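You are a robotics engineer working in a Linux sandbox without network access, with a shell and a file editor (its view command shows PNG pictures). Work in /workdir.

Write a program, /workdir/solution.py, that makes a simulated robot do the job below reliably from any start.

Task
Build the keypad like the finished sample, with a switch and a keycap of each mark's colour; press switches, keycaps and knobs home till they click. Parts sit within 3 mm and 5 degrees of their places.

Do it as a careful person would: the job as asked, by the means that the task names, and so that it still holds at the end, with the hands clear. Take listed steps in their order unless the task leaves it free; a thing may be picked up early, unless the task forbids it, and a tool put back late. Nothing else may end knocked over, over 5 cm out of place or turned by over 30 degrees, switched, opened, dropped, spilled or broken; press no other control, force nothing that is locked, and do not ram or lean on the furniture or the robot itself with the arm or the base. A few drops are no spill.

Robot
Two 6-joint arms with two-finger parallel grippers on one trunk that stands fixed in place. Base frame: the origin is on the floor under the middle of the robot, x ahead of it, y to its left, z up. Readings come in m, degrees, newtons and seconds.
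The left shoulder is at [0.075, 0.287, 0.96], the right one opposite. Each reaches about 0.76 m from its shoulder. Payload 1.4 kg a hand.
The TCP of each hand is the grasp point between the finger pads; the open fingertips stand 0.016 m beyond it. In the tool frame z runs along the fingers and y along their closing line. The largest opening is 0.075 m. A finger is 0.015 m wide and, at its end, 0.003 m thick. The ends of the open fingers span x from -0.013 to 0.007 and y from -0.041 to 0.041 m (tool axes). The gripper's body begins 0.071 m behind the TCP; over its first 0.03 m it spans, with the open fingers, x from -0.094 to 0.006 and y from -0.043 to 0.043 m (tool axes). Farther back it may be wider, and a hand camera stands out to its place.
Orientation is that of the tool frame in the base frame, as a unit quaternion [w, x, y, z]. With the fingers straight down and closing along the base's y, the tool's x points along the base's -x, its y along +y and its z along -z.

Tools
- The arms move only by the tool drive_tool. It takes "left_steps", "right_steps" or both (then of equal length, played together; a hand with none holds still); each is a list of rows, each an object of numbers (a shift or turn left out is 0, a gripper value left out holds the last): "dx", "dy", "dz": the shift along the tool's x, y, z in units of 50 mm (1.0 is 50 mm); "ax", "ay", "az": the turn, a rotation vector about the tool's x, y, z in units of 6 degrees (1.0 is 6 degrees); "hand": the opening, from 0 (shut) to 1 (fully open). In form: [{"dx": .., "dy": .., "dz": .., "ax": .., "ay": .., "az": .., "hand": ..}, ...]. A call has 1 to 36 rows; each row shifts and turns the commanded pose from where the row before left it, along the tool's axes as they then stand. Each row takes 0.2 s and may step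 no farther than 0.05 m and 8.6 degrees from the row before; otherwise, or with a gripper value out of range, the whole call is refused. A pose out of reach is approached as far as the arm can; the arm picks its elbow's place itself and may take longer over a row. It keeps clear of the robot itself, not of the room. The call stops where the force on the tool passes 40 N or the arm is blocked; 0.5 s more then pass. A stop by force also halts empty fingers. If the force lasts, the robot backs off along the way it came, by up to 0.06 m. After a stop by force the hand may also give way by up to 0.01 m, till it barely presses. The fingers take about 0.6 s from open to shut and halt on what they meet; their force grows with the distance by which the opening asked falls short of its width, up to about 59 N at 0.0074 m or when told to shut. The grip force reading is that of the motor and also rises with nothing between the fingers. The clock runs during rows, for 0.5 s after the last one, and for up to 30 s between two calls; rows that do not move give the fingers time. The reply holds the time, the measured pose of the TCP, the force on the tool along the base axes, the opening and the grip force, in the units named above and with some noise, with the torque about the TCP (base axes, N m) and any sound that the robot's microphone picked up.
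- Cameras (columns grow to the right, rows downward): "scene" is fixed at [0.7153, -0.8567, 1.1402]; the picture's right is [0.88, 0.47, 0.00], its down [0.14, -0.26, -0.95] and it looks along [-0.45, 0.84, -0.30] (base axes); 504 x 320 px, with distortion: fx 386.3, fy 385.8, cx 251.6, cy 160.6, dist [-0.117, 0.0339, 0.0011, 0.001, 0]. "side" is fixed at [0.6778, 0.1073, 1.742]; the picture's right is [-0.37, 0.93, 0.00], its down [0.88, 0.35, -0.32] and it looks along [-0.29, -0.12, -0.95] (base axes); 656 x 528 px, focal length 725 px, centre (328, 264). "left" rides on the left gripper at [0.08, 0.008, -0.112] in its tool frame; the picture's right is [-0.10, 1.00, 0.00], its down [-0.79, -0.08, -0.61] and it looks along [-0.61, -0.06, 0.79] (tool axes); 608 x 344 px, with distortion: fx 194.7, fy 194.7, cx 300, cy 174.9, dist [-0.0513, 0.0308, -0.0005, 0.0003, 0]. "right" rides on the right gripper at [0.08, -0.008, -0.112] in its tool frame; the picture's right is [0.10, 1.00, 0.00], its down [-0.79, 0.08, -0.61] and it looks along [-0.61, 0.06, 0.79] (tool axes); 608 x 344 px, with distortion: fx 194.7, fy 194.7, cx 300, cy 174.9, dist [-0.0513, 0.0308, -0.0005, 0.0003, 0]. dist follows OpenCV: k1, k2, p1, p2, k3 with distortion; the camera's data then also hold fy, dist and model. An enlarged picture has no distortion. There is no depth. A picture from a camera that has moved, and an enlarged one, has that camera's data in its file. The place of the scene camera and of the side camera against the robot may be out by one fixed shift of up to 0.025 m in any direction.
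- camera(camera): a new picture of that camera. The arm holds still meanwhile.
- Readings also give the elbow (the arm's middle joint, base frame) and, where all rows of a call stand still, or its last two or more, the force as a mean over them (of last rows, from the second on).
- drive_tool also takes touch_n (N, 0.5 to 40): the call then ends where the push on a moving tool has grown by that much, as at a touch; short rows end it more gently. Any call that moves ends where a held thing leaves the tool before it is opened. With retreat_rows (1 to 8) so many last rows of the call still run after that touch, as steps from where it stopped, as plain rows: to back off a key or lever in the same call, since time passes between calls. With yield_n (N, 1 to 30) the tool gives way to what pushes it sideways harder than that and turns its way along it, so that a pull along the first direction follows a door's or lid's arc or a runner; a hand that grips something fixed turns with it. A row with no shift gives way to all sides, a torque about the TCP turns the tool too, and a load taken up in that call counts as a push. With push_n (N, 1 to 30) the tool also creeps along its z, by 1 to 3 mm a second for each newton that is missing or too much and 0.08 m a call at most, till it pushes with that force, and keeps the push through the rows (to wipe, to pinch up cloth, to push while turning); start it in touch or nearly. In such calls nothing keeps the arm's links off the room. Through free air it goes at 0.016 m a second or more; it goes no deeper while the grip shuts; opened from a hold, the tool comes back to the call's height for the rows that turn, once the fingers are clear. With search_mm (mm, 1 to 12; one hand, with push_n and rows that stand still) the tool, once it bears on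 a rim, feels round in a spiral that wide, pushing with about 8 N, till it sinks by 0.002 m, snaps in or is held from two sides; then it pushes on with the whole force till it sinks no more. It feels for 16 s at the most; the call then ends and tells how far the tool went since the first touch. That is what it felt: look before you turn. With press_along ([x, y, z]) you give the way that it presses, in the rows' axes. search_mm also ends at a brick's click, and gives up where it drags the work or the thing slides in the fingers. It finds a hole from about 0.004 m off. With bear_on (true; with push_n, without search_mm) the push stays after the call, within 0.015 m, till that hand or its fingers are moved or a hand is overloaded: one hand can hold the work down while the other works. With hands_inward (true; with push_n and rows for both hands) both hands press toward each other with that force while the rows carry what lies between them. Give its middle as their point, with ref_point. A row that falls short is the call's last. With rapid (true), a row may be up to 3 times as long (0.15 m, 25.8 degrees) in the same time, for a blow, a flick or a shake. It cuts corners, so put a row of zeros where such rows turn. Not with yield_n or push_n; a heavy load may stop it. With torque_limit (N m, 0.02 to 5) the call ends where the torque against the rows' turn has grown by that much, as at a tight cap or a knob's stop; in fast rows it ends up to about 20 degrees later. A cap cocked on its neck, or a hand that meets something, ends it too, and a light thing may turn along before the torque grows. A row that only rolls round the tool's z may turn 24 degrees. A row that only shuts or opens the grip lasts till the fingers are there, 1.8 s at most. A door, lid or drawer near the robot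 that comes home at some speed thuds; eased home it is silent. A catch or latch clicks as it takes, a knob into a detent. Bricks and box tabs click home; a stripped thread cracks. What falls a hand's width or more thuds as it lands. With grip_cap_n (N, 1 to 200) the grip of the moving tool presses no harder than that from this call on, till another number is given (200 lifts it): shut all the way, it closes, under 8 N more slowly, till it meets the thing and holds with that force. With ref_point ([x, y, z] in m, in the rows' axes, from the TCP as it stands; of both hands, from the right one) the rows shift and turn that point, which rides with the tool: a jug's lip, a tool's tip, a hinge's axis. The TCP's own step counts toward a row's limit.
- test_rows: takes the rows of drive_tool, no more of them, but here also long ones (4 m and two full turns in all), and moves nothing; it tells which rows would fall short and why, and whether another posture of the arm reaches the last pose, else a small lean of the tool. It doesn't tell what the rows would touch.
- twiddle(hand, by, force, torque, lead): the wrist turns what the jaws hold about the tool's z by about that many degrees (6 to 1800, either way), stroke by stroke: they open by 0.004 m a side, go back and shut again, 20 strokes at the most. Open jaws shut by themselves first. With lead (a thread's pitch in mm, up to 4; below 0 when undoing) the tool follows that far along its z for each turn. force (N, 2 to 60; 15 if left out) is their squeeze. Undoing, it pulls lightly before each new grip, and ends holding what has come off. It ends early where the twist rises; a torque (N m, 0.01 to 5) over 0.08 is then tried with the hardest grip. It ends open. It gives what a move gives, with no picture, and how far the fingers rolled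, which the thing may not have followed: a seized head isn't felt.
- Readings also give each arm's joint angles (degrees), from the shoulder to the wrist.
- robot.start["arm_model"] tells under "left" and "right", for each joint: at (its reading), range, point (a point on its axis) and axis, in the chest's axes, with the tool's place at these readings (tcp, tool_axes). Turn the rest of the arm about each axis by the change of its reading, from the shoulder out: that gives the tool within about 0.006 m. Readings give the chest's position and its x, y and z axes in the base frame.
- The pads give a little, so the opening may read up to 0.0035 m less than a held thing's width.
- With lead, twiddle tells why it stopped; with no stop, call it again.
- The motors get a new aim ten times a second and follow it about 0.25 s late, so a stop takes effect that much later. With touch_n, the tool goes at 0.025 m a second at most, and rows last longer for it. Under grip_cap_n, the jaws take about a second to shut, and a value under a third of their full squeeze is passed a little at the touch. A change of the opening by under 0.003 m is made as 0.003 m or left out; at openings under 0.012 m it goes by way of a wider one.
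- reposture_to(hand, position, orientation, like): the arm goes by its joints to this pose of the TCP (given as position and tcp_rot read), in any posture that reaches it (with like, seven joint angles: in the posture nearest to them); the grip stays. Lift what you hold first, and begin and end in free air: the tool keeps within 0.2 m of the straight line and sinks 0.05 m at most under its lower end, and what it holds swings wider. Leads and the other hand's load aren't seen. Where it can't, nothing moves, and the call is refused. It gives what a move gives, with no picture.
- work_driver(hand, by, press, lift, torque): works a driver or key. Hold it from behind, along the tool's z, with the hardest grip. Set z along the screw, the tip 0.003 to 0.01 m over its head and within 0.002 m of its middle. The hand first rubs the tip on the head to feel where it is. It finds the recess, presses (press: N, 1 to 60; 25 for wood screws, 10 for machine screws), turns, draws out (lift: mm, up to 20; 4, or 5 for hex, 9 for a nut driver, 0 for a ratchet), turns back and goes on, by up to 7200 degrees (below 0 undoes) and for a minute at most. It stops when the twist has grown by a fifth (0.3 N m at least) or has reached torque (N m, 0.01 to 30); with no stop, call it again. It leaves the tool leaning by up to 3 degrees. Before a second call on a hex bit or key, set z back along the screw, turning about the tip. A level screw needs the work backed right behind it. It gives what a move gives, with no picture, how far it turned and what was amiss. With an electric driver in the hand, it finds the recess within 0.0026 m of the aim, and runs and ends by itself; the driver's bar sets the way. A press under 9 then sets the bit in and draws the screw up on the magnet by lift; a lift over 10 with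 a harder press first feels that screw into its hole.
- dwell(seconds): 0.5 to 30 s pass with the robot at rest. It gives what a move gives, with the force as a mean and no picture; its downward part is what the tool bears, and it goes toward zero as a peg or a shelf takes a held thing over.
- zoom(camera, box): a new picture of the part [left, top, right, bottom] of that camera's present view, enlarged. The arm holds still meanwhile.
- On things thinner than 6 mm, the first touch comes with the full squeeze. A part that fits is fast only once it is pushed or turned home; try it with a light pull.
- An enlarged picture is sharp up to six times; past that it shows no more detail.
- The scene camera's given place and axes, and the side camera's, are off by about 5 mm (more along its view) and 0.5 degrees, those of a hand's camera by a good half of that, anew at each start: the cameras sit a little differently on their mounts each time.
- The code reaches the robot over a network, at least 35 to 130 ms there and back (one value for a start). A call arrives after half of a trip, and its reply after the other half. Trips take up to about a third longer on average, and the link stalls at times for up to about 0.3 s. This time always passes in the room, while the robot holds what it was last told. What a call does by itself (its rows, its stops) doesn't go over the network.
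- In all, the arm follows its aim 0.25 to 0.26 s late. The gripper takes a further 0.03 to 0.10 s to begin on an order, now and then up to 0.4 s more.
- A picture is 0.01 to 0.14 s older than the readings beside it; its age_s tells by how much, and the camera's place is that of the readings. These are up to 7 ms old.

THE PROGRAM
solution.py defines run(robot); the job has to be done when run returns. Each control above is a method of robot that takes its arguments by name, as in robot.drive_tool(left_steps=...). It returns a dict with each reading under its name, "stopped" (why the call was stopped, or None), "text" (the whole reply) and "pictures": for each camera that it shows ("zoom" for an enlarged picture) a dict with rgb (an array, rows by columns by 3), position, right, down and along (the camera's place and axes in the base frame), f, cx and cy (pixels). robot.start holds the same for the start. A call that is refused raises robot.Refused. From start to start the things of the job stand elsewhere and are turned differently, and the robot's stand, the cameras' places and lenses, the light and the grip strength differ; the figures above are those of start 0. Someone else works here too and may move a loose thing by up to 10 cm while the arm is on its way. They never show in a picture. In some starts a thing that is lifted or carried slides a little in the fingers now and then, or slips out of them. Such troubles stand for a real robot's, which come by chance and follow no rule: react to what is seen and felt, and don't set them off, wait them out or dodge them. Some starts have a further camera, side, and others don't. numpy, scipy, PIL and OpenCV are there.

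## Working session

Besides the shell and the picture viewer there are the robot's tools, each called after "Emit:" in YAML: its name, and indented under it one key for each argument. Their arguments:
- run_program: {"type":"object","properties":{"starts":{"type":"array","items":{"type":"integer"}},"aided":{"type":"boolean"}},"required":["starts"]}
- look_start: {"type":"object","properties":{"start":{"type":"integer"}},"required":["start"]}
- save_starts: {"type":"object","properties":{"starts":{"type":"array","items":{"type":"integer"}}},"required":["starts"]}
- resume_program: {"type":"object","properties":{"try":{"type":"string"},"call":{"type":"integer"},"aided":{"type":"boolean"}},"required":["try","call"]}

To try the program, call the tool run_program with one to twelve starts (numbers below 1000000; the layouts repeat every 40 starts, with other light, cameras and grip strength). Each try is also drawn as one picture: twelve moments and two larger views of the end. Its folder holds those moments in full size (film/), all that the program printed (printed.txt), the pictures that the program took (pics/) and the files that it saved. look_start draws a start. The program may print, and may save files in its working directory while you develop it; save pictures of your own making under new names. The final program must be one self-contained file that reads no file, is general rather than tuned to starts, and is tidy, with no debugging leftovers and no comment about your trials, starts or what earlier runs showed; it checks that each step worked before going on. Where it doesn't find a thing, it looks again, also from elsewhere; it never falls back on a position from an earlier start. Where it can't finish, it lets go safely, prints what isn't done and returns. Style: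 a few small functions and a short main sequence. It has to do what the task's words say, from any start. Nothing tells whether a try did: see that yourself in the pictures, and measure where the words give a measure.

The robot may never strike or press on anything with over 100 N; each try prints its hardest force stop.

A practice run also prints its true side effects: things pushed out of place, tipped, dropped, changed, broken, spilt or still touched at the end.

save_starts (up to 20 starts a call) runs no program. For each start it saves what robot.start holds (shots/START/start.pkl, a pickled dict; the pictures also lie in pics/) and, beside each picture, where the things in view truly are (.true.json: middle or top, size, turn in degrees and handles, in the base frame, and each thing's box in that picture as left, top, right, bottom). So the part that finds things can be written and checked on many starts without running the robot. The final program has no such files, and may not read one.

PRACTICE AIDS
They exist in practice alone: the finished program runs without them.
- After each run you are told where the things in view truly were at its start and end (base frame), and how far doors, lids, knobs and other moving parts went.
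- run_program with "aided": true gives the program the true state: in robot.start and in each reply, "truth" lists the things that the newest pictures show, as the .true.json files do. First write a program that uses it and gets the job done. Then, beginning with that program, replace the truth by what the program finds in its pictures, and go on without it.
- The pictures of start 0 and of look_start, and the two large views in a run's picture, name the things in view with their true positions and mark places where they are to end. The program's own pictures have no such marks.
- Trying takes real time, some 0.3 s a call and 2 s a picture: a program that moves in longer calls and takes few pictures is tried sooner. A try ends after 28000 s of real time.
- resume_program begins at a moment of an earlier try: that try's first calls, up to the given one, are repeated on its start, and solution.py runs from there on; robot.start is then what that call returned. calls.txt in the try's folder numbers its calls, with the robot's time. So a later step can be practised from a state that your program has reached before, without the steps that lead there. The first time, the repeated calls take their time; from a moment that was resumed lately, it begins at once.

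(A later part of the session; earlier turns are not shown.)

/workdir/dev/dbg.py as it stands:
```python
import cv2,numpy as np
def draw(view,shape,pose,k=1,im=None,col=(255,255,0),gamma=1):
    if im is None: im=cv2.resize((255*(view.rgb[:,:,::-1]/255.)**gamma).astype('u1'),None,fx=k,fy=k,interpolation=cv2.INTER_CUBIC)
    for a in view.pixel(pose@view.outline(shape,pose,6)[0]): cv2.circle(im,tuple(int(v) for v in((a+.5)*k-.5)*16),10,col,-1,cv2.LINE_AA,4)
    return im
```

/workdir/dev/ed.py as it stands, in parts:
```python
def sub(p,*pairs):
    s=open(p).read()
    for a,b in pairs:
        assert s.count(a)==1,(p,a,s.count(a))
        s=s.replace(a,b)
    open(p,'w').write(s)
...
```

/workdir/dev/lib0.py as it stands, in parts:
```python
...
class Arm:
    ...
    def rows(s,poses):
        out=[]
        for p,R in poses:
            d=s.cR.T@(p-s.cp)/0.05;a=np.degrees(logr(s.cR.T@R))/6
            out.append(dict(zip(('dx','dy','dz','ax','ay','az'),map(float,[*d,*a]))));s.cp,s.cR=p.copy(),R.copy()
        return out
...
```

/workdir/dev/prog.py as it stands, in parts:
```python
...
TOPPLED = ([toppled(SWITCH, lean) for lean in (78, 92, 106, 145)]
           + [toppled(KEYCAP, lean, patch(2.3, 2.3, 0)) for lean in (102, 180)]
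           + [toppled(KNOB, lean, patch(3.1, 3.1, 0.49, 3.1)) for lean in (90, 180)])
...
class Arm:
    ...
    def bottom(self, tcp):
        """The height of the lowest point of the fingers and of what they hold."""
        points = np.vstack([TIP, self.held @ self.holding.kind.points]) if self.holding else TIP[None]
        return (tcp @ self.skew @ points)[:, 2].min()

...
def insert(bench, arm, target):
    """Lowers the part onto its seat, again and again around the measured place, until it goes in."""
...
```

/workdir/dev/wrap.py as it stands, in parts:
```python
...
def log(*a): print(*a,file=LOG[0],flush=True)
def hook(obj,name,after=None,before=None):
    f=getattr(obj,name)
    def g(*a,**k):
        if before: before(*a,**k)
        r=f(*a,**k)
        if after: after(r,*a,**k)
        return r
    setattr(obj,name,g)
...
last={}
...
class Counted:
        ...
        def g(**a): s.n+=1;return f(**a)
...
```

```bash
cd /workdir/dev; cat src/f_plan.py
```

```text
# ---------------------------------------------------------------- choosing a grasp

HOVER = 0.058
STOP_COST = 3
WIDEST = np.array([(119, 0, -117), (55, 0, -95), (8, -75, -80), (8, 75, -80), (-98, -72, -80), (-98, 72, -80)]) * MM
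CROSSBEAM = prism(150, 900, 0, 868)
NO_PADS = np.zeros((0, 3))
BULK = np.array([(x, y, z) for x, z in ((103, -93), (119, -117), (63, -120)) for y in (-28, 0, 28)]
                + [(x, y, -66) for x in (-98, -45, 8) for y in (-46, 0, 46)]) * MM


@dataclass
class Grasp:
    cost: float
    arm: Arm
    part: Part
    pose: Pose      # of the part as it lies
    hand: Pose      # in the frame of that pose
    width: float    # of the part between the fingers
    target: Pose    # of that pose: in the case's frame for a seat, in the base frame for a stop on the table
    stop: bool


def hand_on(kind, tilt, shift=0.0, heading=0.0):
    """The hand's pose on a part. With no heading it closes along the part's y."""
    R, side = tool(0, tilt), 1 if tilt >= 0 else -1
    lowest = np.array([1 + 5.3 * side, 0, 15.7]) * MM
    return flat(0, 0, 0, heading) @ Pose([-shift - side * 5.5 * MM * np.cos(tilt) ** 6, 0, kind.grip] - R @ lowest, R)


def opening_for(width):
    return width + (0.011 if 0.01 < width < 0.04 else 0.016)


def finger_points(opening):
    return np.array([(7 - u * (12 + 22.5 * v), side * (opening / MM / 2 + w * (2.8 + 3.7 * v)), 15.5 - 21.5 * v)
                     for u, v, w, side in product((0, 0.5, 1), np.linspace(0, 1, 5), (0, 1), (-1, 1))]) * MM


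def effort(arm, hand, pads, obstacles):
    """A cost that grows as the joints near their limits, as the hand comes close to things, and where it failed."""
    q = np.array([joints_for(arm.side, hand.raised(h) @ arm.skew.inv) for h in (0, HOVER)]).T / DEG
    spare = np.array([(q[2] - 33) / 24, (88 - abs(q[3])) / 10, (118 - abs(q[5])) / 16, (116 - q[1]) / 8]).min(1)
    points = hand @ np.vstack([BULK, pads])
    room = np.array([solid.clearance(points) for solid in obstacles] + [np.ones(len(points))])
    room[-1, :len(BULK)] = points[:len(BULK), 2] - TABLE - 6 * MM
    room = np.r_[room.min(1), CROSSBEAM.clearance(hand @ arm.skew.inv @ WIDEST).min() - 3 * MM]
    crowding = np.maximum(0, 5 * MM - room) / (2.5 * MM)
    failures = sum(apart(hand, other) < 0.04 and turn_between(hand, other) < 20 * DEG for other in arm.balked)
    return 25 * np.sum(np.maximum(0, 1 - spare) ** 2) + np.sum(np.minimum(crowding, 6) ** 2) + 5 * failures


def holds(kind, stop):
    """Ways to hold a part, as the hand's pose on it, the width between the fingers and a cost."""
    tilts = (-32, -20, -8, 8, 20, 32, 44) if kind.toppled else range(-24 if kind is BEZEL else 0, 46, 4)
    for tilt, shift in product(tilts, (0.015, 0.035) if kind is BEZEL else (0,)):
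        hand, cost = hand_on(kind, tilt * DEG, shift), (0.15 if stop else 0.8) * (tilt / 10) ** 2
        yield hand, kind.width, cost
        if kind.toppled:
            yield hand_on(kind, tilt * DEG, heading=np.pi), kind.width, cost
        elif stop and kind.turns == 4:
            yield hand_on(kind, tilt * DEG, heading=45 * DEG), 1.4 * kind.width, cost + 8


def grasps(bench, part, at, targets, stop):
    """For each arm and hold, the best way to take a part from a pose to a target, and the cost of its second half."""
    around, at_target = bench.obstacles(part), bench.obstacles(part, case=stop)
    poses = [at.turned(turn) for turn in turns(part.kind)]
    for arm, (hand, width, cost) in product(bench.arms.values(), holds(part.kind, stop)):
        pads = finger_points(opening_for(width))
        picks = [effort(arm, pose @ hand, pads, around) + 0.2 * turn_between(pose @ hand, arm.hand) for pose in poses]
        places = [effort(arm, (target if stop else bench.case @ target) @ hand, pads, at_target) + extra + cost
                  for target, extra in targets]
        pose, (target, _) = poses[np.argmin(picks)], targets[np.argmin(places)]
        yield Grasp(min(picks) + min(places), arm, part, pose, hand, width, target, stop), min(places)


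def cheapest(ways):
    return min(ways, key=lambda grasp: grasp.cost)


def turns(kind):
    return np.arange(kind.turns) * 2 * np.pi / kind.turns


def table_grid():
    xs, ys = np.meshgrid(np.arange(*AREA[:, 0], 0.01), np.arange(*AREA[:, 1], 0.01))
    return np.c_[xs.ravel(), ys.ravel(), np.full(xs.size, TABLE)]


def strain(points, side, easy):
    """A cost that grows as points lie beyond a distance that is easy to reach for an arm."""
    reach = distance(points, side)
    return (np.maximum(0, np.maximum(reach - easy, 0.26 - reach)) / 0.035) ** 2


def strains(points, easy):
    return np.array([strain(points, side, easy) for side in BASES])


def free_spot(bench, part, side):
    """An empty place on the table for a part, within easy reach of an arm."""
    spots, goal = table_grid(), bench.site or bench.case
    obstacles = bench.obstacles(part) + [prism(104, 35, -30, 30).at(goal)]
    room = np.min([solid.clearance(spots + 0.004 * UP) for solid in obstacles], axis=0)
    cramped = np.maximum(0, (0.125 if part.kind.large else 0.038) - room) / 0.006
    remote = np.maximum(0, bench.outside(spots) + (0.05 if part.kind.large else 0.02)) / 0.005
    cost = cramped ** 2 + remote ** 2 + norm(spots - goal.p) + 4 * np.maximum(0, spots[:, 0] - 0.5)
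    return spots[np.argmin(cost + strain(spots, side, 0.47) + 0.3 * strain(spots, nearest_side(part.pose.p), 0.5))]


def ways_aside(bench, part, side):
    """Grasps that take a part to an empty place on the table."""
    spot = free_spot(bench, part, side)
    targets = [(flat(*spot, yaw * DEG), 0) for yaw in range(-90, 91, 30)]
    return [grasp for grasp, _ in grasps(bench, part, part.pose, targets, stop=True)]


def ways_upright(bench, part):
    """Grasps that take a toppled part to an empty place and on the way tip it towards upright."""
    spot, targets = free_spot(bench, part, nearest_side(part.pose.p)), []
    for tip, yaw in product((76, 64, 52, 0), range(0, 360, 30)):
        R = rot(yaw * DEG * UP) @ rot([0, -tip * DEG, 0])
        targets.append((Pose(spot - (part.kind.points @ R[2]).min() * UP, R), (min(76 - tip, 40) / 7) ** 2))
    return [grasp for grasp, _ in grasps(bench, part, part.pose, targets, stop=True)]


def ways_to_seat(bench, part, seat, may_stop):
    """Grasps for the way to the seat, and for a stop on the table if a new grip there may be much better."""
    if part.kind.toppled:
        return ways_upright(bench, part)
    beside = any(kind is part.kind and apart(pose, seat) < 0.025 for kind, pose in bench.fitted)
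    between = beside * (30 if part.kind is KEYCAP else 4)
    targets = [(seat.turned(turn), between * abs(np.sin(turn))) for turn in turns(part.kind)]
    direct, placing = zip(*grasps(bench, part, part.pose, targets, stop=False))
    if not may_stop or cheapest(direct).cost < min(placing) + STOP_COST:
        return direct
    detours = ways_aside(bench, part, direct[np.argmin(placing)].arm.side)
    onward = cheapest(grasp for grasp, _ in grasps(bench, part, cheapest(detours).target, targets, stop=False))
    return [*direct, *(replace(grasp, cost=grasp.cost + onward.cost + STOP_COST) for grasp in detours)]


def in_the_way(bench, centres, R):
    """For each loose part, whether it lies where the case would stand at each of the centres."""
    return np.array([(np.abs((part.pose.p - centres) @ R)[..., :2] < (0.123, 0.054)).all(-1) & (not part.kind.large)
                     for part in bench.loose])


def assembly_cost(bench, centres, R):
    """How hard it is to bring all parts to their seats, with the case at each of the centres."""
    total = 0
    for (kind, seat), colour in zip(SEATS, bench.colours):
        fitting = strains(centres + R @ seat.p, 0.45)
        part = bench.best(kind, colour)
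        picking = strains(part.pose.p, 0.48)[:, None] if part else np.zeros((2, 1))
        total += np.minimum((fitting + picking).min(0), fitting.min(0) + picking.min(0) + 1.5)
    return total


def work_site(bench):
    """The place on the table where the case is best worked on; None if that is where it stands."""
    case, centres = bench.case, table_grid() + (CASE_FOOT - TABLE) * UP
    fixed = [prism(112, 62, -30, 42).at(bench.sample)] if bench.sample else []
    fixed += [prism(108, 46, -30, 30).at(part.pose) for part in bench.loose if part.kind.large]
    best, site = assembly_cost(bench, case.p[None], case.R)[0] - 22, None
    for turn in np.arange(-90, 91, 15) * DEG:
        R = rot((case.yaw + turn) * UP)
        rims = centres[:, None] + FOOTPRINT @ R.T
        cost = assembly_cost(bench, centres, R) + 4 * in_the_way(bench, centres, R).sum(0) + turn ** 2
        cost += np.min([strains(case @ (x * MM, 0, 0), 0.52)[:, None] + strains(centres + R[:, 0] * x * MM, 0.48)
                        for x in POSTS], axis=(0, 1))
        cost[bench.outside(rims).max(1) > -0.008] = np.inf
        for solid in fixed:
            cost[solid.clearance(rims).min(1) < 0] = np.inf
        if cost.min() < best:
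            best, site = cost.min(), Pose(centres[cost.argmin()], R)
    return site


def ways_to_site(bench):
    """Grasps on the case's posts that take it to the work site."""
    ways, pads = [], finger_points(0.022)
    around = bench.obstacles(case=False)[:-len(POSTS)]
    for x, heading in product(POSTS, np.arange(0, 360, 15) * DEG):
        frame = flat(x * MM, 0, 0, heading)
        kind = Kind("case", placed(CASE, frame.inv), 1, 0.006, 0.033, 0.018, case=frame.inv)
        part = Part(kind, "grey", bench.case @ frame, 1.0)
        for arm, tilt in product(bench.arms.values(), np.arange(0, 46, 5) * DEG):
            hand = hand_on(kind, tilt)
            cost = 0.3 * (tilt / (10 * DEG)) ** 2 + 3 * np.cos(heading) ** 2
            for case in (bench.case, bench.site):
                cost += effort(arm, case @ frame @ hand, pads, around + [prism(3, 3, 0, 33.4, x=-x).at(case)])
            ways.append(Grasp(cost, arm, part, part.pose, hand, kind.width, bench.site @ frame, True))
    return ways


def case_route(bench, arm, start, goal):
    """Poses on the way of the carried case that are within reach and keep it off the sample."""
    def cost(route):
        rims = np.vstack([pose @ arm.holding.kind.case @ FOOTPRINT for pose in route])
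        room = prism(96, 27, -200, 200).at(bench.sample).clearance(rims).min() if bench.sample else 1.0
        reach = max(effort(arm, pose @ arm.held.inv, NO_PADS, []) for pose in route[::3])
        return reach + 1000 * max(0.0, 0.035 - room) + 0.2 * len(route)

    middle, turn = Pose((start.p + goal.p) / 2, start.R), (start.inv @ goal).yaw
    stops = [middle.moved([x, y, 0]).turned(k * turn)
             for x, y, k in product((0, -0.05, -0.1), (0, -0.08, 0.08), (0, 0.5, 1))]
    return min((glide(start, stop, 0.016, 3 * DEG) + glide(stop, goal, 0.016, 3 * DEG) for stop in stops), key=cost)


def choose_poke(bench, point):
    """The arm, and the hand's pose in the case's frame, that suit best for pressing on a point of the case."""
    obstacles, ways = bench.obstacles(case=False), []
    for arm, swerve, tilt in product(bench.arms.values(), range(-45, 46, 15), range(8, 46, 4)):
        reach = bench.case @ point - BASES[arm.side]
        R = tool(np.arctan2(reach[1], reach[0]) + swerve * DEG - bench.case.yaw, tilt * DEG)
        hand = Pose(point - R @ (TIP - [1.5 * MM, 0, 0]), R)
        cost = effort(arm, bench.case @ hand, NO_PADS, obstacles) + 0.3 * (tilt / 10) ** 2 + abs(swerve) / 15
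        ways.append((cost, arm, hand))
    return min(ways, key=lambda way: way[0])[1:]
```

```bash
cd /workdir/dev; cat src/g_job.py
```

```text
# ---------------------------------------------------------------- taking a part

def close_in(bench, plan):
    """Goes over a part until a look from there bears out the part and one of the grasps planned for it."""
    arm = None
    for visit in range(7):
        grasp = min(plan(), key=lambda way: way.cost + way.arm.parked * (0.3 + visit ** 2))
        part, hover = grasp.part, (grasp.pose @ grasp.hand).raised(HOVER)
        in_sight = grasp.arm is arm and apart(hover, arm.hand) < 0.05 and part.quality > 0.45
        in_sight = in_sight and (visit > 2 or turn_between(hover, arm.hand) < 35 * DEG)
        arm = bench.use(grasp.arm.side)
        arm.travel(hover, opening_for(grasp.width))
        if in_sight:
            return grasp
        bench.lost_at = part.pose.p
        if part.kind.case:
            see_case(bench, arm, bench.case.inv @ part.pose.p, wide=True)
            continue
        view = arm.look(part.pose.p, 1.7 if part.kind.large else 2.2)
        bench.loose.remove(part)
        if part.kind is BEZEL:
            pose, quality = track(view, BEZEL.shape, part.pose, 0.035, 8)
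            if quality > 0.5:
                bench.note(Part(BEZEL, part.colour, arm.level(pose) @ pose, quality))
        else:
            bench.scan_parts(view, afresh=True)
    raise Setback("it is not where it was seen")


def reach_round(grasp):
    """Lowers the open fingers until the camera shows the part between them as planned. Returns its pose."""
    arm, kind, pose, blocked = grasp.arm, grasp.part.kind, grasp.pose, 0
    tolerance = np.array([1.5, 2.5, 0.55 if kind.turns == 4 else 1.0]) * MM * (1.7 if kind is KNOB or kind.toppled else 1)
    for step in range(7):
        arm.approach((pose @ grasp.hand).raised(0.016 if step == 0 else 0))
        arm.learn(0.8 if step == 0 else 0.5)
        view = arm.look(pose @ [0, 0, kind.grip + 3 * MM], 2 if kind.large else 6)
        guesses = [pose] if step or kind.turns > 4 else [pose.turned(k * DEG) for k in (-4, -2, 0, 2, 4)]
        guess = view.align(kind.shape, guesses, int((0.009 if step == 0 else 0.004) * view.scale(pose.p)))
        pose, quality = view.refine(kind.shape, flat(*guess.p, guess.yaw), 0.01, doubt(kind), (12, 8, 6, 4, 3, 2))
        if quality < 0.35:
            raise Setback("it is not where it was seen")
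        miss = (pose.inv @ arm.hand).p - grasp.hand.p
        if step and np.all(np.abs(miss) < tolerance * (0.85 + 0.15 * step)):
            return pose
        blocked = blocked + 1 if step and miss[2] > 3.5 * MM else 0
        if blocked == 3:
            break
    raise Setback("the hand does not get round it")


def take(bench, grasp):
    arm, part, kind = grasp.arm, grasp.part, grasp.part.kind
    bench.handled = part.label
    bench.loose = [other for other in bench.loose
                   if other is not part and (kind.name == "knob" or other.label != part.label)]
    pose = reach_round(grasp)
    held, part.pose = arm.hand.inv @ pose, flat(*pose.p, pose.yaw)
    arm.grip(0)
    if not kind.width - 3.8 * MM < arm.opening < grasp.width + 2 * MM:
        arm.grip(opening_for(grasp.width))
        raise Setback("the fingers missed it")
    arm.holding = part
    arm.held = arm.gripped = Pose(held.p * [1, 0, 1], rot(np.cross(held.R[:, 1], grasp.hand.R[1])) @ held.R)


def let_go(arm, by):
    arm.holding = None
    arm.grip(arm.opening + by)
    arm.rise()


def put_down(bench, arm, pose):
    part = arm.holding
    if part.kind.case:
        carry_case(bench, arm, pose)
    else:
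        arm.travel(Pose((*pose.p[:2], TABLE + HOVER), pose.R) @ arm.held.inv)
    arm.lift(part.pose.p[2] + 0.008 - arm.bottom(arm.tcp), pace=0.008)
    arm.settle()
    pose = arm.hand @ arm.held
    if part.kind.case:
        bench.case = flat(*pose.p, pose.yaw) @ part.kind.case
    else:
        bench.note(Part(part.kind, part.colour, flat(*pose.p[:2], arm.bottom(arm.tcp), pose.yaw), 1.0))
    let_go(arm, 0.012)


def carry_case(bench, arm, goal):
    """Carries the case slowly and level, just above the parts on the table."""
    case, height = arm.holding, arm.holding.pose.p[2] + 0.042
    arm.lift(height + 0.01 - (arm.hand @ arm.held).p[2], pace=0.007)
    see_held(arm, arm.look(arm.hand @ arm.held @ case.kind.case.p, 1.8))
    start, height = arm.hand @ arm.held, height + arm.aim.p[2] - arm.tcp.p[2]
    route = case_route(bench, arm, *(flat(*pose.p[:2], height, pose.yaw) for pose in (start, goal)))
    if not arm.drive([pose @ arm.held.inv @ arm.skew.inv for pose in route]):
        raise Setback("the arm is blocked")
    see_held(arm, arm.look(arm.hand @ arm.held @ case.kind.case.p, 1.8))


def move(bench, plan):
    """Takes a part, and sets it down again if the plan is for a stop on the table."""
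    grasp = close_in(bench, plan)
    take(bench, grasp)
    if grasp.stop:
        put_down(bench, grasp.arm, grasp.target)
    return grasp


def fetch(bench, kind, colour, seat):
    """Gets a part into the hand that is to fit it. Returns that arm and the part's pose in the case."""
    stops = 0
    for _ in range(7):
        grasp = move(bench, lambda: ways_to_seat(bench, bench.locate(kind, colour), seat, may_stop=stops < 2))
        if not grasp.stop:
            return grasp.arm, grasp.target
        stops += not grasp.part.kind.toppled
    raise Setback("it does not come to stand upright")


def clear_site(bench):
    """Grasps that take one of the parts off the work site."""
    parts = blockers(bench)
    if not parts:
        raise Setback("the place is empty after all")
    return ways_aside(bench, max(parts, key=lambda part: part.quality), nearest_side(bench.site.p))


def blockers(bench):
    return [part for part, there in zip(bench.loose, in_the_way(bench, bench.site.p, bench.site.R)) if there]


def draw_case_near(bench):
    """Carries the case to where the arms can work on it upright and press hard, after clearing that place."""
    checked = None
    for _ in range(14):
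        with setbacks(bench, "case"):
            bench.find_case()
            bench.site = site = work_site(bench)
            if not site:
                return
            if not checked or apart(site, checked) > 0.05:
                bench.visit((nearest_side(site.p), site.p[0] + 0.03, site.p[1]))
                checked = site
            elif blockers(bench):
                move(bench, lambda: clear_site(bench))
            else:
                checked = None
                arm = move(bench, lambda: ways_to_site(bench)).arm
                arm.grip(0.05)
                see_case(bench, arm, bench.case.inv @ arm.hand.p * [0.5, 0, 0], wide=True)
    bench.site = None


# ---------------------------------------------------------------- fitting a part

FORCES = (9, 16, 22, 28)


def see_held(arm, view, screens=()):
    """Measures how the part lies in the fingers, in which it may have slid or turned."""
    kind, sight, pads = arm.holding.kind, arm.gripped.p - arm.mount.p, view.screens
    view.screens = [*pads, *screens]
    drift = sight * (sight @ (arm.held.p - arm.gripped.p)) / (sight @ sight)
    prior = arm.hand @ Pose(arm.held.p - drift, arm.gripped.R)
    pose, quality = view.refine(kind.shape, prior, 0.4 * MM, 0.5 * DEG, (4, 3, 2))
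    if quality < 0.55:
        pivot = arm.hand @ Pose(TIP)
        for turn in (0, -4, 4, -8, 8, -13, 13, -19, 19):
            guess = pivot @ Pose(R=rot([0, turn * DEG, 0])) @ pivot.inv @ prior
            guess = view.align(kind.shape, [guess], int(0.006 * view.scale(prior.p)))
            slid, better = view.refine(kind.shape, guess, 1.5 * MM, np.array([0.5, 1.5, 0.5]) * DEG, (6, 4, 3, 2))
            better -= 0.08 + 0.012 * turn_between(slid, prior) / DEG
            if better > max(quality, 0.5):
                pose, quality, arm.gripped = slid, better, arm.hand.inv @ slid
    arm.held = arm.hand.inv @ pose
    view.screens = pads + placed(FRAME if kind is BEZEL else kind.shape, pose)
    if turn_between(pose, prior) > 10 * DEG:
        raise Setback("it has turned in the fingers")


def see_case(bench, arm, point, wide=False):
    """Measures the case's pose, and that of the part in the hand, in a picture around a point of the case."""
    hidden = bool(arm.holding) and arm.holding.kind is BEZEL
    view = arm.look(bench.case @ point, 1.8 if wide or hidden else 4)
    if arm.holding:
        see_held(arm, view, [] if wide or hidden else bench.tall_things())
    if wide:
        pose, quality = bench.track_case(view, 0.032, 8)
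    else:
        pose, quality = track(view, bench.keypad, bench.case, 0.005, sway=(0.03 if hidden else 1.5) * DEG)
    if quality < 0.35 or bench.agreement(view, pose) < -1:
        if not wide:
            return see_case(bench, arm, point, wide=True)
        bench.lose_case()
        raise Setback("the case is not where it was seen")
    fix = arm.level(pose) if wide else Pose()
    view.pose, view.screens, bench.case = fix @ view.pose, placed(view.screens, fix), fix @ pose
    return view


def insert(bench, arm, target):
    """Lowers the part onto its seat, again and again around the measured place, until it goes in."""
    kind = arm.holding.kind
    sight = target @ [-0.02 if kind is BEZEL else 0, 0, kind.rim]
    inside = kind.rim - (3 * MM if kind.rim > 0.01 else 1.4 * MM)

    def lower(height, ahead=0.0):
        arm.approach((bench.case @ target @ Pose((ahead, 0, height))) @ arm.held.inv)

    def offset():
        if ((bench.case @ target).inv @ arm.hand @ arm.held).p[2] > inside - 3 * MM:
            see_case(bench, arm, sight)
        return ((bench.case @ target).inv @ arm.hand @ arm.held).p

    aside = Pose((0, 0.045 if kind is BEZEL else 0, max(kind.rim + 0.024, 0.05 - kind.home)))
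    arm.travel(bench.case @ target @ aside @ arm.held.inv)
    see_case(bench, arm, target.p, wide=True)
    for height, gain in ((0.013, 0.8), (0.005, 0.5)):
        lower(kind.rim + height)
        arm.learn(gain)
        offset()
    for ahead in (0, 0, -1, 1, 0, -1, 1, -2, 2, 0, -3, 3):
        lower(kind.rim - kind.plunge, ahead * MM)
        miss = offset()
        if miss[2] > inside:
            arm.learn(0.4, touching=True)
            if norm(miss[:2]) < 1.6 * MM or miss[2] < kind.rim - 0.3 * MM:
                arm.press(3.5, rub=0.003)
                miss = offset()
        if miss[2] < inside and norm(miss[:2]) < 3 * MM:
            arm.lift(-max(0.0, miss[2]) - 2 * MM, pace=0.004)
            return
    raise Setback("it does not go in")


def press_until_click(arm, before, forces):
    for newtons in forces:
        if arm.clicks == before:
            arm.press(newtons)


def set_in(bench, kind, colour, seat):
    """Fetches a part, presses it into its seat and lets go. Returns the arm that did."""
    arm, target = fetch(bench, kind, colour, seat)
    before = arm.clicks
    insert(bench, arm, target)
    press_until_click(arm, before, {SWITCH: (9, 14), BEZEL: (4,)}.get(kind, FORCES))
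    let_go(arm, 0.004 if kind.turns == 4 else 0.01)
    arm.grip(FULL_OPENING if kind is BEZEL else 0.04)
    return arm


def inspect(bench, arm, kind, target):
    """The pose of a part against its seat, or None if it is not there."""
    if kind is BEZEL:
        pose, quality = track(arm.look(bench.case @ target.p, 1.8), kind.shape, bench.case @ target, 0.005)
        return (bench.case @ target).inv @ pose if quality > 0.5 else None
    view = see_case(bench, arm, target.p)
    view.screens += bench.tall_things() + placed(CASE[:1], bench.case)
    seat = bench.case @ target
    fits = [view.refine(kind.shape, seat.raised(height * MM), np.array([0.5, 0.5, 2]) * MM, doubt(kind), (6, 4, 3, 2))
            for height in (0, 1.5, 4, 8)]
    pose, quality = max(fits, key=lambda fit: fit[1])
    return seat.inv @ pose if quality > 0.4 else None


def poke(bench, kind, target):
    """Presses a part home with the closed fingertips. Returns the arm that did."""
    top = target.p + kind.height * UP
    arm, hand = choose_poke(bench, top)
    bench.use(arm.side).travel((bench.case @ hand).raised(0.04), 0)
    see_case(bench, arm, top, wide=True)
    for height in (0.014, 0.007):
        arm.approach((bench.case @ hand).raised(height))
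        arm.learn(0.7)
        see_case(bench, arm, top)
    before = arm.clicks
    arm.approach((bench.case @ hand).raised(-0.003))
    press_until_click(arm, before, FORCES)
    arm.rise()
    arm.grip(0.04)
    return arm


# ---------------------------------------------------------------- the job

@contextmanager
def setbacks(bench, subject):
    """Reports a setback, raises the hands and puts back what they hold, so that the step can be begun anew."""
    try:
        yield
    except (Setback, bench.robot.Refused) as setback:
        print(f"{subject}: {setback}")
        bench.upset |= {bench.handled} if bench.handled else set()
        for arm in bench.arms.values():
            with suppress(Setback, bench.robot.Refused):
                if not arm.parked:
                    bench.lost_at = arm.hand.p
                    arm.balked.append(arm.hand)
                    arm.rise()
                if arm.holding:
                    put_down(bench, bench.use(arm.side), arm.holding.pose)


def build(bench, kind, colour, seat):
    """Fits one part, beginning anew after a setback. True once it is home."""
    bench.begin_step()
    before, pokes, seated = bench.clicks, 0, False
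    for _ in range(8):
        if bench.vain_searches >= 2:
            break
        with setbacks(bench, f"{colour} {kind.name}"):
            if seated or bench.clicks > before:
                bench.find_case()
                pokes, arm = pokes + 1, poke(bench, kind, seat)
            else:
                arm, seated = set_in(bench, kind, colour, seat), True
            clicked = bench.clicks > before
            if not inspect(bench, arm, kind, seat) and not (clicked and seated):
                before, seated = bench.clicks, False
                raise Setback("it is not in its seat")
            if clicked or not kind.clicks or pokes >= 3:
                bench.fitted.append((kind, seat))
                return clicked or not kind.clicks
            seated = True
    return False


def supported(bench, kind, seat):
    """Whether the part that goes beneath one is there."""
    beneath = {KEYCAP: SWITCH, KNOB: BEZEL}.get(kind)
    return not beneath or any(other is beneath and (other.large or apart(pose, seat) < MM) for other, pose in bench.fitted)


def run(robot):
    bench = Bench(robot)
    with setbacks(bench, "Not done, the keypad"):
        survey(bench)
        draw_case_near(bench)
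        for (kind, seat), colour in zip(SEATS, bench.colours):
            if not (supported(bench, kind, seat) and build(bench, kind, colour, seat)):
                print(f"Not done: {colour} {kind.name}")
    for arm in bench.arms.values():
        with setbacks(bench, f"{arm.side} arm"):
            bench.park(arm)
```

```bash
cd /workdir/dev; cat wrap.py; cat e19.py; cat ed.py; cat mk.sh; cat show.py
```

```text
"""Debug wrapper: logs and overlays around prog.py."""
import sys,time,pickle,os,traceback; sys.path.insert(0,'/workdir/dev')
import numpy as np,cv2,prog as P
from dbg import draw
np.set_printoptions(precision=1,suppress=True,linewidth=170)
P.Pose.__repr__=lambda s:f'<{(s.p*1000).round(1)} {np.degrees(P.rotvec(s.R)).round(1)}>'
LOG=[None];N=[0];T0=time.time();STAT={}
def log(*a): print(*a,file=LOG[0],flush=True)
def hook(obj,name,after=None,before=None):
    f=getattr(obj,name)
    def g(*a,**k):
        if before: before(*a,**k)
        r=f(*a,**k)
        if after: after(r,*a,**k)
        return r
    setattr(obj,name,g)
def save(view,tag,*pairs):
    im=None
    for (sh,p),c in zip(pairs,((255,255,0),(255,0,255),(0,255,0))*9): im=draw(view,sh,p,im=im,col=c,gamma=.75)
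    if im is None: im=view.rgb[:,:,::-1]
    N[0]+=1;cv2.imwrite(f'v{N[0]:03d}_{tag}.jpg',im);return f'v{N[0]:03d}'
last={}
def a_refine(r,view,shape,*a,**k):
    if not hasattr(view,'fits'): view.fits=[]
    view.fits.append((shape,r[0],r[1]));last['view']=view
hook(P.View,'refine',a_refine)
def a_look(v,arm,*a):
    u=last.get('look')
    if u is not None and last.get('taking') and hasattr(u,'fits'): tk(u,last['hand'])
    last['look']=v;last['hand']=arm.hand
def tk(u,hand):
    sh,p,q=u.fits[-1];log('   take',save(u,'take',(sh,p)),f'q{q:.2f} tip',(p.inv@hand@P.TIP)*1000,f'lean {p.lean/P.DEG:.1f}')
hook(P.Arm,'look',a_look)
def b_take(bench,g):
    last['taking']=True;last['look']=None;R=g.hand.R
    log(f'  plan w{g.width*1000:.0f} {g.part.colour} {g.part.kind.name} {g.arm.side} cost {g.cost:.1f} tilt {np.degrees(np.arctan2(R[0,2],-R[2,2])):.0f} from {g.pose} q{g.part.quality:.2f} to {g.target}',"STOP-OVER" if g.stop else '')
    if g.stop: STAT['relay']=STAT.get('relay',0)+1
def a_take(r,bench,g):
    last['taking']=False;tk(last['look'],last['hand']);log(f'  gripped {g.arm.opening*1000:.1f} lag',g.arm.lag[:3]*1000)
hook(P,'take',a_take,b_take)
def a_send(ok,arm,rows):
    STAT['calls']=STAT.get('calls',0)+1
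hook(P.Arm,'send',a_send)
def a_read(r,arm,reply):
    if reply.get('stopped'): log('  STOP',reply['stopped']);STAT['stops']=STAT.get('stops',0)+1
    for l in reply.get('text','').split('\n'):
        if 'out of reach' in l: log('  SHORT',l[:6],l[55:220]);STAT['short']=STAT.get('short',0)+1
    if reply.get('heard'): log('  heard',reply['heard'])
    last['t']=reply.get('time_s',last.get('t'));last['reply']=reply
hook(P.Arm,'read',a_read)
def a_scan(r,bench,view,afresh=False):
    log('  scan',save(view,'scan',*[(p.kind.shape,p.pose) for p in bench.loose][:27]),len(bench.loose))
hook(P.Bench,'scan_parts',a_scan)
def a_survey(r,bench):
    log('case',bench.case,bench.sureness,'sample',bench.sample,bench.colours[:6])
    for p in bench.loose: log('  ',p.colour,p.kind.name,p.pose,f'{p.quality:.2f}')
    for a in bench.arms.values(): log(a.side,'skew',a.skew,'mount',a.mount)
hook(P,'survey',a_survey)
def a_site(r,bench): log('site',r,'case',bench.case,f"t={last.get('t')}")
hook(P,'work_site',a_site)
def b_onaim(arm): last['aim']=arm.aim,arm.tcp
def a_onaim(r,arm):
    if not r: log('  OFF AIM',arm.side,last['aim'],arm.tcp,[l for l in last['reply']['text'].split('\n') if not l.startswith(('left','right','chest'))]);STAT['offaim']=STAT.get('offaim',0)+1
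hook(P.Arm,'on_aim',a_onaim,b_onaim)
def b_held(arm,view,*a): last['g']=arm.gripped
def a_held(r,arm,view,*a):
    if arm.gripped is not last['g']: log('   SLID',last['g'].inv@arm.gripped)
    if arm.holding.kind.case:
        sc=view.screens;view.screens=sc[:2];log('   carried',save(view,'held',(arm.holding.kind.shape,arm.hand@arm.held)),[round(f[2],2) for f in view.fits],arm.hand@arm.held);view.screens=sc
hook(P,'see_held',a_held,b_held)
def b_insert(bench,arm,target): last['target']=target;last['pecks']=0
hook(P,'insert',None,b_insert)
def a_see(view,bench,arm,point,wide=False):
    pairs=[(bench.keypad,bench.case)];o=f'case q{view.fits[-1][2]:.2f}'
    if arm.holding and 'target' in last:
        pairs.append((arm.holding.kind.shape,arm.hand@arm.held));e=(bench.case@last['target']).inv@arm.hand@arm.held
        o+=f" held q{'/'.join(f'{f[2]:.2f}' for f in view.fits[:-1])} d{(arm.gripped.inv@arm.held).p*1000} rel {e} rim {arm.holding.kind.rim*1000:.1f}"
    sc=view.screens;view.screens=sc[:2];log('   see',save(view,'see',*pairs),'W' if wide else '',o);view.screens=sc
hook(P,'see_case',a_see)
hook(P.Arm,'press',lambda r,arm,n,rub=0:log(f'   press {n}'))
def a_insp(r,bench,arm,kind,target):
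    v=last['view'];b=max(v.fits[-4:],key=lambda f:f[2]);log('  inspect',save(v,'insp',b[:2]),r,f'q{b[2]:.2f}')
hook(P,'inspect',a_insp)
def b_poke(*a): log('  POKE');STAT['poke']=STAT.get('poke',0)+1
hook(P,'poke',None,b_poke)
def b_fit(bench,kind,colour,seat): last['taking']=False;log(f"== {colour} {kind.name} t={last.get('t')} real {time.time()-T0:.0f}")
hook(P,'set_in',None,b_fit)
ONLY=None
RESUME=None
class Counted:
    def __init__(s,r): s.r=r;s.n=0;s.start=r.start;s.Refused=r.Refused
    def __getattr__(s,k):
        f=getattr(s.r,k)
        def g(**a): s.n+=1;return f(**a)
        return g
def snapshot(bench,k):
    import copy
    r=bench.robot;b=copy.copy(bench);b.robot=None;b.arms={s:copy.copy(a) for s,a in bench.arms.items()}
    for a in b.arms.values(): a.robot=None;a.lens={**a.lens,'rgb':np.zeros(a.lens['rgb'].shape,'u1')}
    class Pk(pickle.Pickler):
        def persistent_id(s,o): return o.name if isinstance(o,P.Kind) and not o.case else None
    os.makedirs('st',exist_ok=True);Pk(open(f'st/{r.n}.pkl','wb')).dump((b,k));log(f'#### step {k} call {r.n}')
def restore(robot,f):
    class U(pickle.Unpickler):
        def persistent_load(s,n): return getattr(P,n.upper())
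    b,k=U(open(f,'rb')).load();b.robot=robot
    fresh=P.Bench.__new__(P.Bench)
    for a in b.arms.values(): a.robot=robot
    return b,k
def run(robot):
    robot=Counted(robot);b0=P.build;first=[0]
    def build(bench,kind,colour,seat):
        k=[s is seat for _,s in P.SEATS].index(True)
        if k<first[0]: return True
        snapshot(bench,k);return b0(bench,kind,colour,seat)
    P.build=build
    if RESUME:
        bench,first[0]=restore(robot,RESUME);robot.n=int(RESUME.split('/')[-1][:-4])
        P.Bench=lambda robot:bench;P.survey=P.draw_case_near=lambda bench:None
    if ONLY is not None:
        b=P.build;P.build=lambda bench,kind,colour,seat:b(bench,kind,colour,seat) if ONLY(kind,colour) else True;P.supported=lambda *a:True
    LOG[0]=open('log.txt','w');P.print=lambda *a:(log('!!',*a),last.__setitem__('taking',False),STAT.setdefault('setbacks',[]).append(a[0]))
    try: P.run(robot)
    except Exception: log(traceback.format_exc());raise
    from collections import Counter
    STAT['setbacks']=dict(Counter(STAT.get('setbacks',[])));print(STAT,f'real {time.time()-T0:.0f}');log('END',STAT)
import sys,pickle; sys.path.insert(0,'/workdir/dev')
import numpy as np,cv2,prog as P
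def pack(v): return dict(rgb=v.rgb,f=v.f,cx=v.centre[0]+.5,cy=v.centre[1]+.5,p=v.pose.p,R=v.pose.R)
def run(robot):
    b=P.Bench(robot);P.survey(b);out=[];rng=np.random.default_rng(1)
    for (kind,seat),colour in zip(P.SEATS,b.colours):
        if kind is P.BEZEL: continue
        try:
            part=b.best(kind,colour)
            if not part: continue
            side=P.nearest_side(part.pose.p)
            def plan():
                p=b.best(kind,colour)
                if not p: raise P.Setback('gone')
                return P.ways_aside(b,p,side)
            g=P.close_in(b,plan);P.take(b,g);arm=g.arm
            arm.travel(P.flat(*g.target.p[:2],P.TABLE+P.HOVER,g.target.yaw)@arm.held.inv)
            at=(arm.hand@arm.held).p*[1,1,0]+[0,0,P.TABLE]
            a=rng.uniform(0,6.28);d=np.array([np.cos(a),np.sin(a),0])
            T=P.rot(rng.normal(0,.3,3)*[1,1,0]);start=P.Pose(arm.aim.p+[0,0,.012],T@arm.aim.R)
            arm.drive([start.moved(-d*.03)]);arm.holding=None
            arm.drive([start.moved(-d*.01),start.moved(d*.01)],rest=2,opening=0.04)
            b.loose.append(P.Part(P.KNOB,'x',P.flat(*at),1))
            arm.travel(P.Pose(at+[0,0,.075],P.tool(0,0.15)),0.04)
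            out.append((kind.name,colour,at,[pack(arm.look(at,2.2)),pack(arm.look(at,4))],arm.hand.p,arm.hand.R))
            print(kind.name,colour,at.round(3))
        except P.Setback as e: print(kind.name,colour,e)
    pickle.dump(out,open('drops.pkl','wb'))
def sub(p,*pairs):
    s=open(p).read()
    for a,b in pairs:
        assert s.count(a)==1,(p,a,s.count(a))
        s=s.replace(a,b)
    open(p,'w').write(s)
def between(p,a,b,new):
    s=open(p).read();i=s.index(a);j=s.index(b,i) if b else len(s)
    open(p,'w').write(s[:i]+new+s[j:])
cd /workdir/dev; cat src/*.py > prog.py
import cv2,glob,sys,os
from grid import grid
d=sorted(glob.glob('/workdir/runs/*'))[-1] if sys.argv[1]=='-' else glob.glob(f'/workdir/runs/{sys.argv[1]}*')[0]
cols=int(sys.argv[2]);fs=[]
for p in sys.argv[3:]: fs+=[f for f in sorted(glob.glob(d+'/'+p)) if '/000_' not in f or '000' in p]
ims=[]
for f in fs:
    im=cv2.imread(f);k=min(1,608/im.shape[1],346/im.shape[0])*float(os.environ.get('K',1));im=cv2.resize(im,None,fx=k,fy=k,interpolation=cv2.INTER_AREA)
    cv2.putText(im,f.split('/')[-1][:-4],(4,16),0,0.55,(0,255,255),1);ims.append(im)
grid(ims,cols,'/workdir/view/g.png');print(d,len(ims))
```

```bash
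cd /workdir/dev; python3 - <<'EOF'
from ed import *
sub('wrap.py',("ONLY=None\n",'''DROP=None
RNG=np.random.default_rng(5);dropped={}
def arm_drop(bench,arm,target):
    p=arm.holding;key=p.label+(round(float(target.p[0]),3),)
    if DROP and DROP(p) and key not in dropped: dropped[key]=1;last['drop']=arm
hook(P,'insert',None,arm_drop)
def b_send(arm,rows):
    if last.get('drop') is arm and len(rows)>=5 and arm.bottom(arm.tcp)>P.TABLE+.04:
        last['drop']=None;k=int(RNG.integers(0,len(rows)-4));rows[k]['hand']=(arm.opening+.012)/.075;rows[k+3]['hand']=0.0
        rows+=[{'dx':0.0}]*min(3,36-len(rows));log(f'  DROP injected row {k}/{len(rows)} from',arm.tcp,'to',arm.aim)
hook(P.Arm,'send',None,b_send)
ONLY=None
'''),
("""tilt {np.degrees(np.arctan2(R[0,2],-R[2,2])):.0f} from""","""{'TOPPLED'+str(P.TOPPLED.index(g.part.kind)) if g.part.kind.toppled else ''} tilt {np.degrees(np.arccos(-R[2,2])):.0f} from"""),
("len(bench.loose))\nhook(P.Bench,'scan_parts'","len(bench.loose),[(p.label,p.kind.toppled and P.TOPPLED.index(p.kind),p.pose,round(p.quality,2)) for p in bench.loose if p.label in bench.upset and p.label==bench.handled])\nhook(P.Bench,'scan_parts'"),
("return o.name if isinstance(o,P.Kind) and not o.case else None","return (P.TOPPLED.index(o) if o.toppled else o.name) if isinstance(o,P.Kind) and not o.case else None"),
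("return getattr(P,n.upper())","return P.TOPPLED[n] if isinstance(n,int) else getattr(P,n.upper())"))
EOF
sh mk.sh
cat > /workdir/solution.py <<'EOF'
import sys; sys.path.insert(0,'/workdir/dev')
import wrap
wrap.DROP=lambda p: p.colour in ('green','blue','purple','brass')
run=wrap.run
EOF
python3 -c "import wrap"
```

```text
(no output)
```

Emit:
run_program:
  starts: [3009,3016]

```text
start 3009: the program ran to its end; ended at 2945 s after 1284 calls; force stops 1, the hardest at 40 N; side effects: none; picture: runs/035_start3009/film.png
truly, at the start (base frame, m): keypad case middle [0.508, 0.051, 0.768], turned -105.0 degrees; keypad bezel middle [0.362, 0.089, 0.754], turned -87.0 degrees; green key switch middle [0.415, 0.145, 0.758], turned 94.0 degrees; green keycap middle [0.572, -0.13, 0.755], turned -20.0 degrees; red key switch middle [0.329, 0.385, 0.758], turned -152.0 degrees; red keycap middle [0.422, 0.008, 0.755], turned 120.0 degrees; blue key switch middle [0.357, 0.505, 0.758], turned 174.0 degrees; blue keycap middle [0.404, 0.26, 0.755], turned -92.0 degrees; yellow key switch middle [0.297, -0.036, 0.758], turned -150.0 degrees; yellow keycap middle [0.333, 0.276, 0.755], turned 35.0 degrees; purple key switch middle [0.369, 0.335, 0.758], turned -16.0 degrees; purple keycap middle [0.317, 0.228, 0.755], turned 150.0 degrees; orange key switch middle [0.428, 0.089, 0.758], turned -133.0 degrees; orange keycap middle [0.416, -0.081, 0.755], turned -163.0 degrees; brass knob middle [0.3, 0.183, 0.758], turned -36.0 degrees; brass knob middle [0.306, 0.052, 0.758], turned 159.0 degrees
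truly, at the end (base frame, m): keypad case middle [0.473, 0.16, 0.768], turned -88.0 degrees; keypad bezel middle [0.473, 0.16, 0.77], turned -88.0 degrees; green key switch middle [0.471, 0.208, 0.77], turned -178.0 degrees; green keycap middle [0.572, -0.13, 0.755], turned -20.0 degrees; red key switch middle [0.472, 0.189, 0.769], turned 93.0 degrees; red keycap middle [0.472, 0.189, 0.777], turned 93.0 degrees; blue key switch middle [0.486, 0.297, 0.802], turned 125.0 degrees; blue keycap middle [0.404, 0.26, 0.755], turned -92.0 degrees; yellow key switch middle [0.473, 0.15, 0.769], turned 93.0 degrees; yellow keycap middle [0.473, 0.15, 0.777], turned 3.0 degrees; purple key switch middle [0.474, 0.131, 0.769], turned 2.0 degrees; purple keycap middle [0.474, 0.131, 0.777], turned 3.0 degrees; orange key switch middle [0.475, 0.112, 0.769], turned -87.0 degrees; orange keycap middle [0.475, 0.112, 0.777], turned -177.0 degrees; brass knob middle [0.385, 0.153, 0.76], turned 88.0 degrees; brass knob middle [0.47, 0.236, 0.782], turned -168.0 degrees
{'calls': 796, 'relay': 28, 'setbacks': {'green switch: it slipped out of the fingers': 1, 'green switch: it is not where it was seen': 6, 'Not done: green switch': 1, 'blue switch: it slipped out of the fingers': 1, 'blue switch: it is not where it was seen': 7, 'Not done: blue switch': 1, 'purple switch: it slipped out of the fingers': 1, 'Not done: green keycap': 1, 'Not done: blue keycap': 1, 'purple keycap: it slipped out of the fingers': 1, 'brass knob: it slipped out of the fingers': 2, 'brass knob: the hand does not get round it': 3, 'brass knob: it is not where it was seen': 3, 'brass knob: the fingers missed it': 1, 'Not done: brass knob': 1}, 'poke': 3, 'offaim': 1, 'stops': 1} real 2215

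start 3016: the program ran to its end; ended at 1908 s after 900 calls; force stops 0; side effects: none; picture: runs/035_start3016/film.png
truly, at the start (base frame, m): keypad case middle [0.47, 0.02, 0.768], turned -90.0 degrees; keypad bezel middle [0.341, 0.047, 0.754], turned -88.0 degrees; green key switch middle [0.5, -0.103, 0.758], turned -115.0 degrees; green keycap middle [0.554, -0.17, 0.755], turned 110.0 degrees; red key switch middle [0.34, 0.252, 0.758], turned -134.0 degrees; red keycap middle [0.381, -0.227, 0.755], turned 95.0 degrees; blue key switch middle [0.361, -0.113, 0.758], turned 43.0 degrees; blue keycap middle [0.52, 0.122, 0.755], turned 69.0 degrees; yellow key switch middle [0.398, 0.288, 0.758], turned 35.0 degrees; yellow keycap middle [0.401, -0.002, 0.755], turned 121.0 degrees; purple key switch middle [0.307, 0.342, 0.758], turned 11.0 degrees; purple keycap middle [0.492, -0.203, 0.755], turned 10.0 degrees; orange key switch middle [0.526, 0.007, 0.758], turned -147.0 degrees; orange keycap middle [0.501, -0.261, 0.755], turned 174.0 degrees; brass knob middle [0.408, -0.127, 0.758], turned -146.0 degrees; brass knob middle [0.528, -0.036, 0.758], turned -107.0 degrees
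truly, at the end (base frame, m): keypad case middle [0.47, 0.02, 0.768], turned -90.0 degrees; keypad bezel middle [0.471, 0.02, 0.77], turned -90.0 degrees; green key switch middle [0.438, 0.103, 0.758], turned 174.0 degrees; green keycap middle [0.554, -0.17, 0.755], turned 110.0 degrees; red key switch middle [0.47, 0.048, 0.769], turned 180.0 degrees; red keycap middle [0.47, 0.048, 0.777], turned -90.0 degrees; blue key switch middle [0.47, 0.029, 0.769], turned 180.0 degrees; blue keycap middle [0.47, 0.029, 0.777], turned -90.0 degrees; yellow key switch middle [0.47, 0.01, 0.769], turned 0.0 degrees; yellow keycap middle [0.47, 0.01, 0.777], turned 180.0 degrees; purple key switch middle [0.47, -0.009, 0.769], turned -90.0 degrees; purple keycap middle [0.47, -0.009, 0.777], turned 90.0 degrees; orange key switch middle [0.47, -0.028, 0.769], turned -90.0 degrees; orange keycap middle [0.47, -0.028, 0.777], turned 180.0 degrees; brass knob middle [0.47, -0.056, 0.782], turned 126.0 degrees; brass knob middle [0.471, 0.096, 0.782], turned -106.0 degrees
{'calls': 589, 'relay': 16, 'setbacks': {'green switch: it slipped out of the fingers': 1, 'green switch: the hand does not get round it': 6, 'green switch: it is not where it was seen': 1, 'Not done: green switch': 1, 'blue switch: it slipped out of the fingers': 1, 'purple switch: it slipped out of the fingers': 1, 'purple switch: it is not where it was seen': 1, 'purple switch: the arm does not get there': 3, 'Not done: green keycap': 1, 'blue keycap: it slipped out of the fingers': 1, 'purple keycap: it slipped out of the fingers': 1, 'brass knob: it slipped out of the fingers': 2}, 'poke': 4, 'short': 12, 'offaim': 12} real 1153
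```

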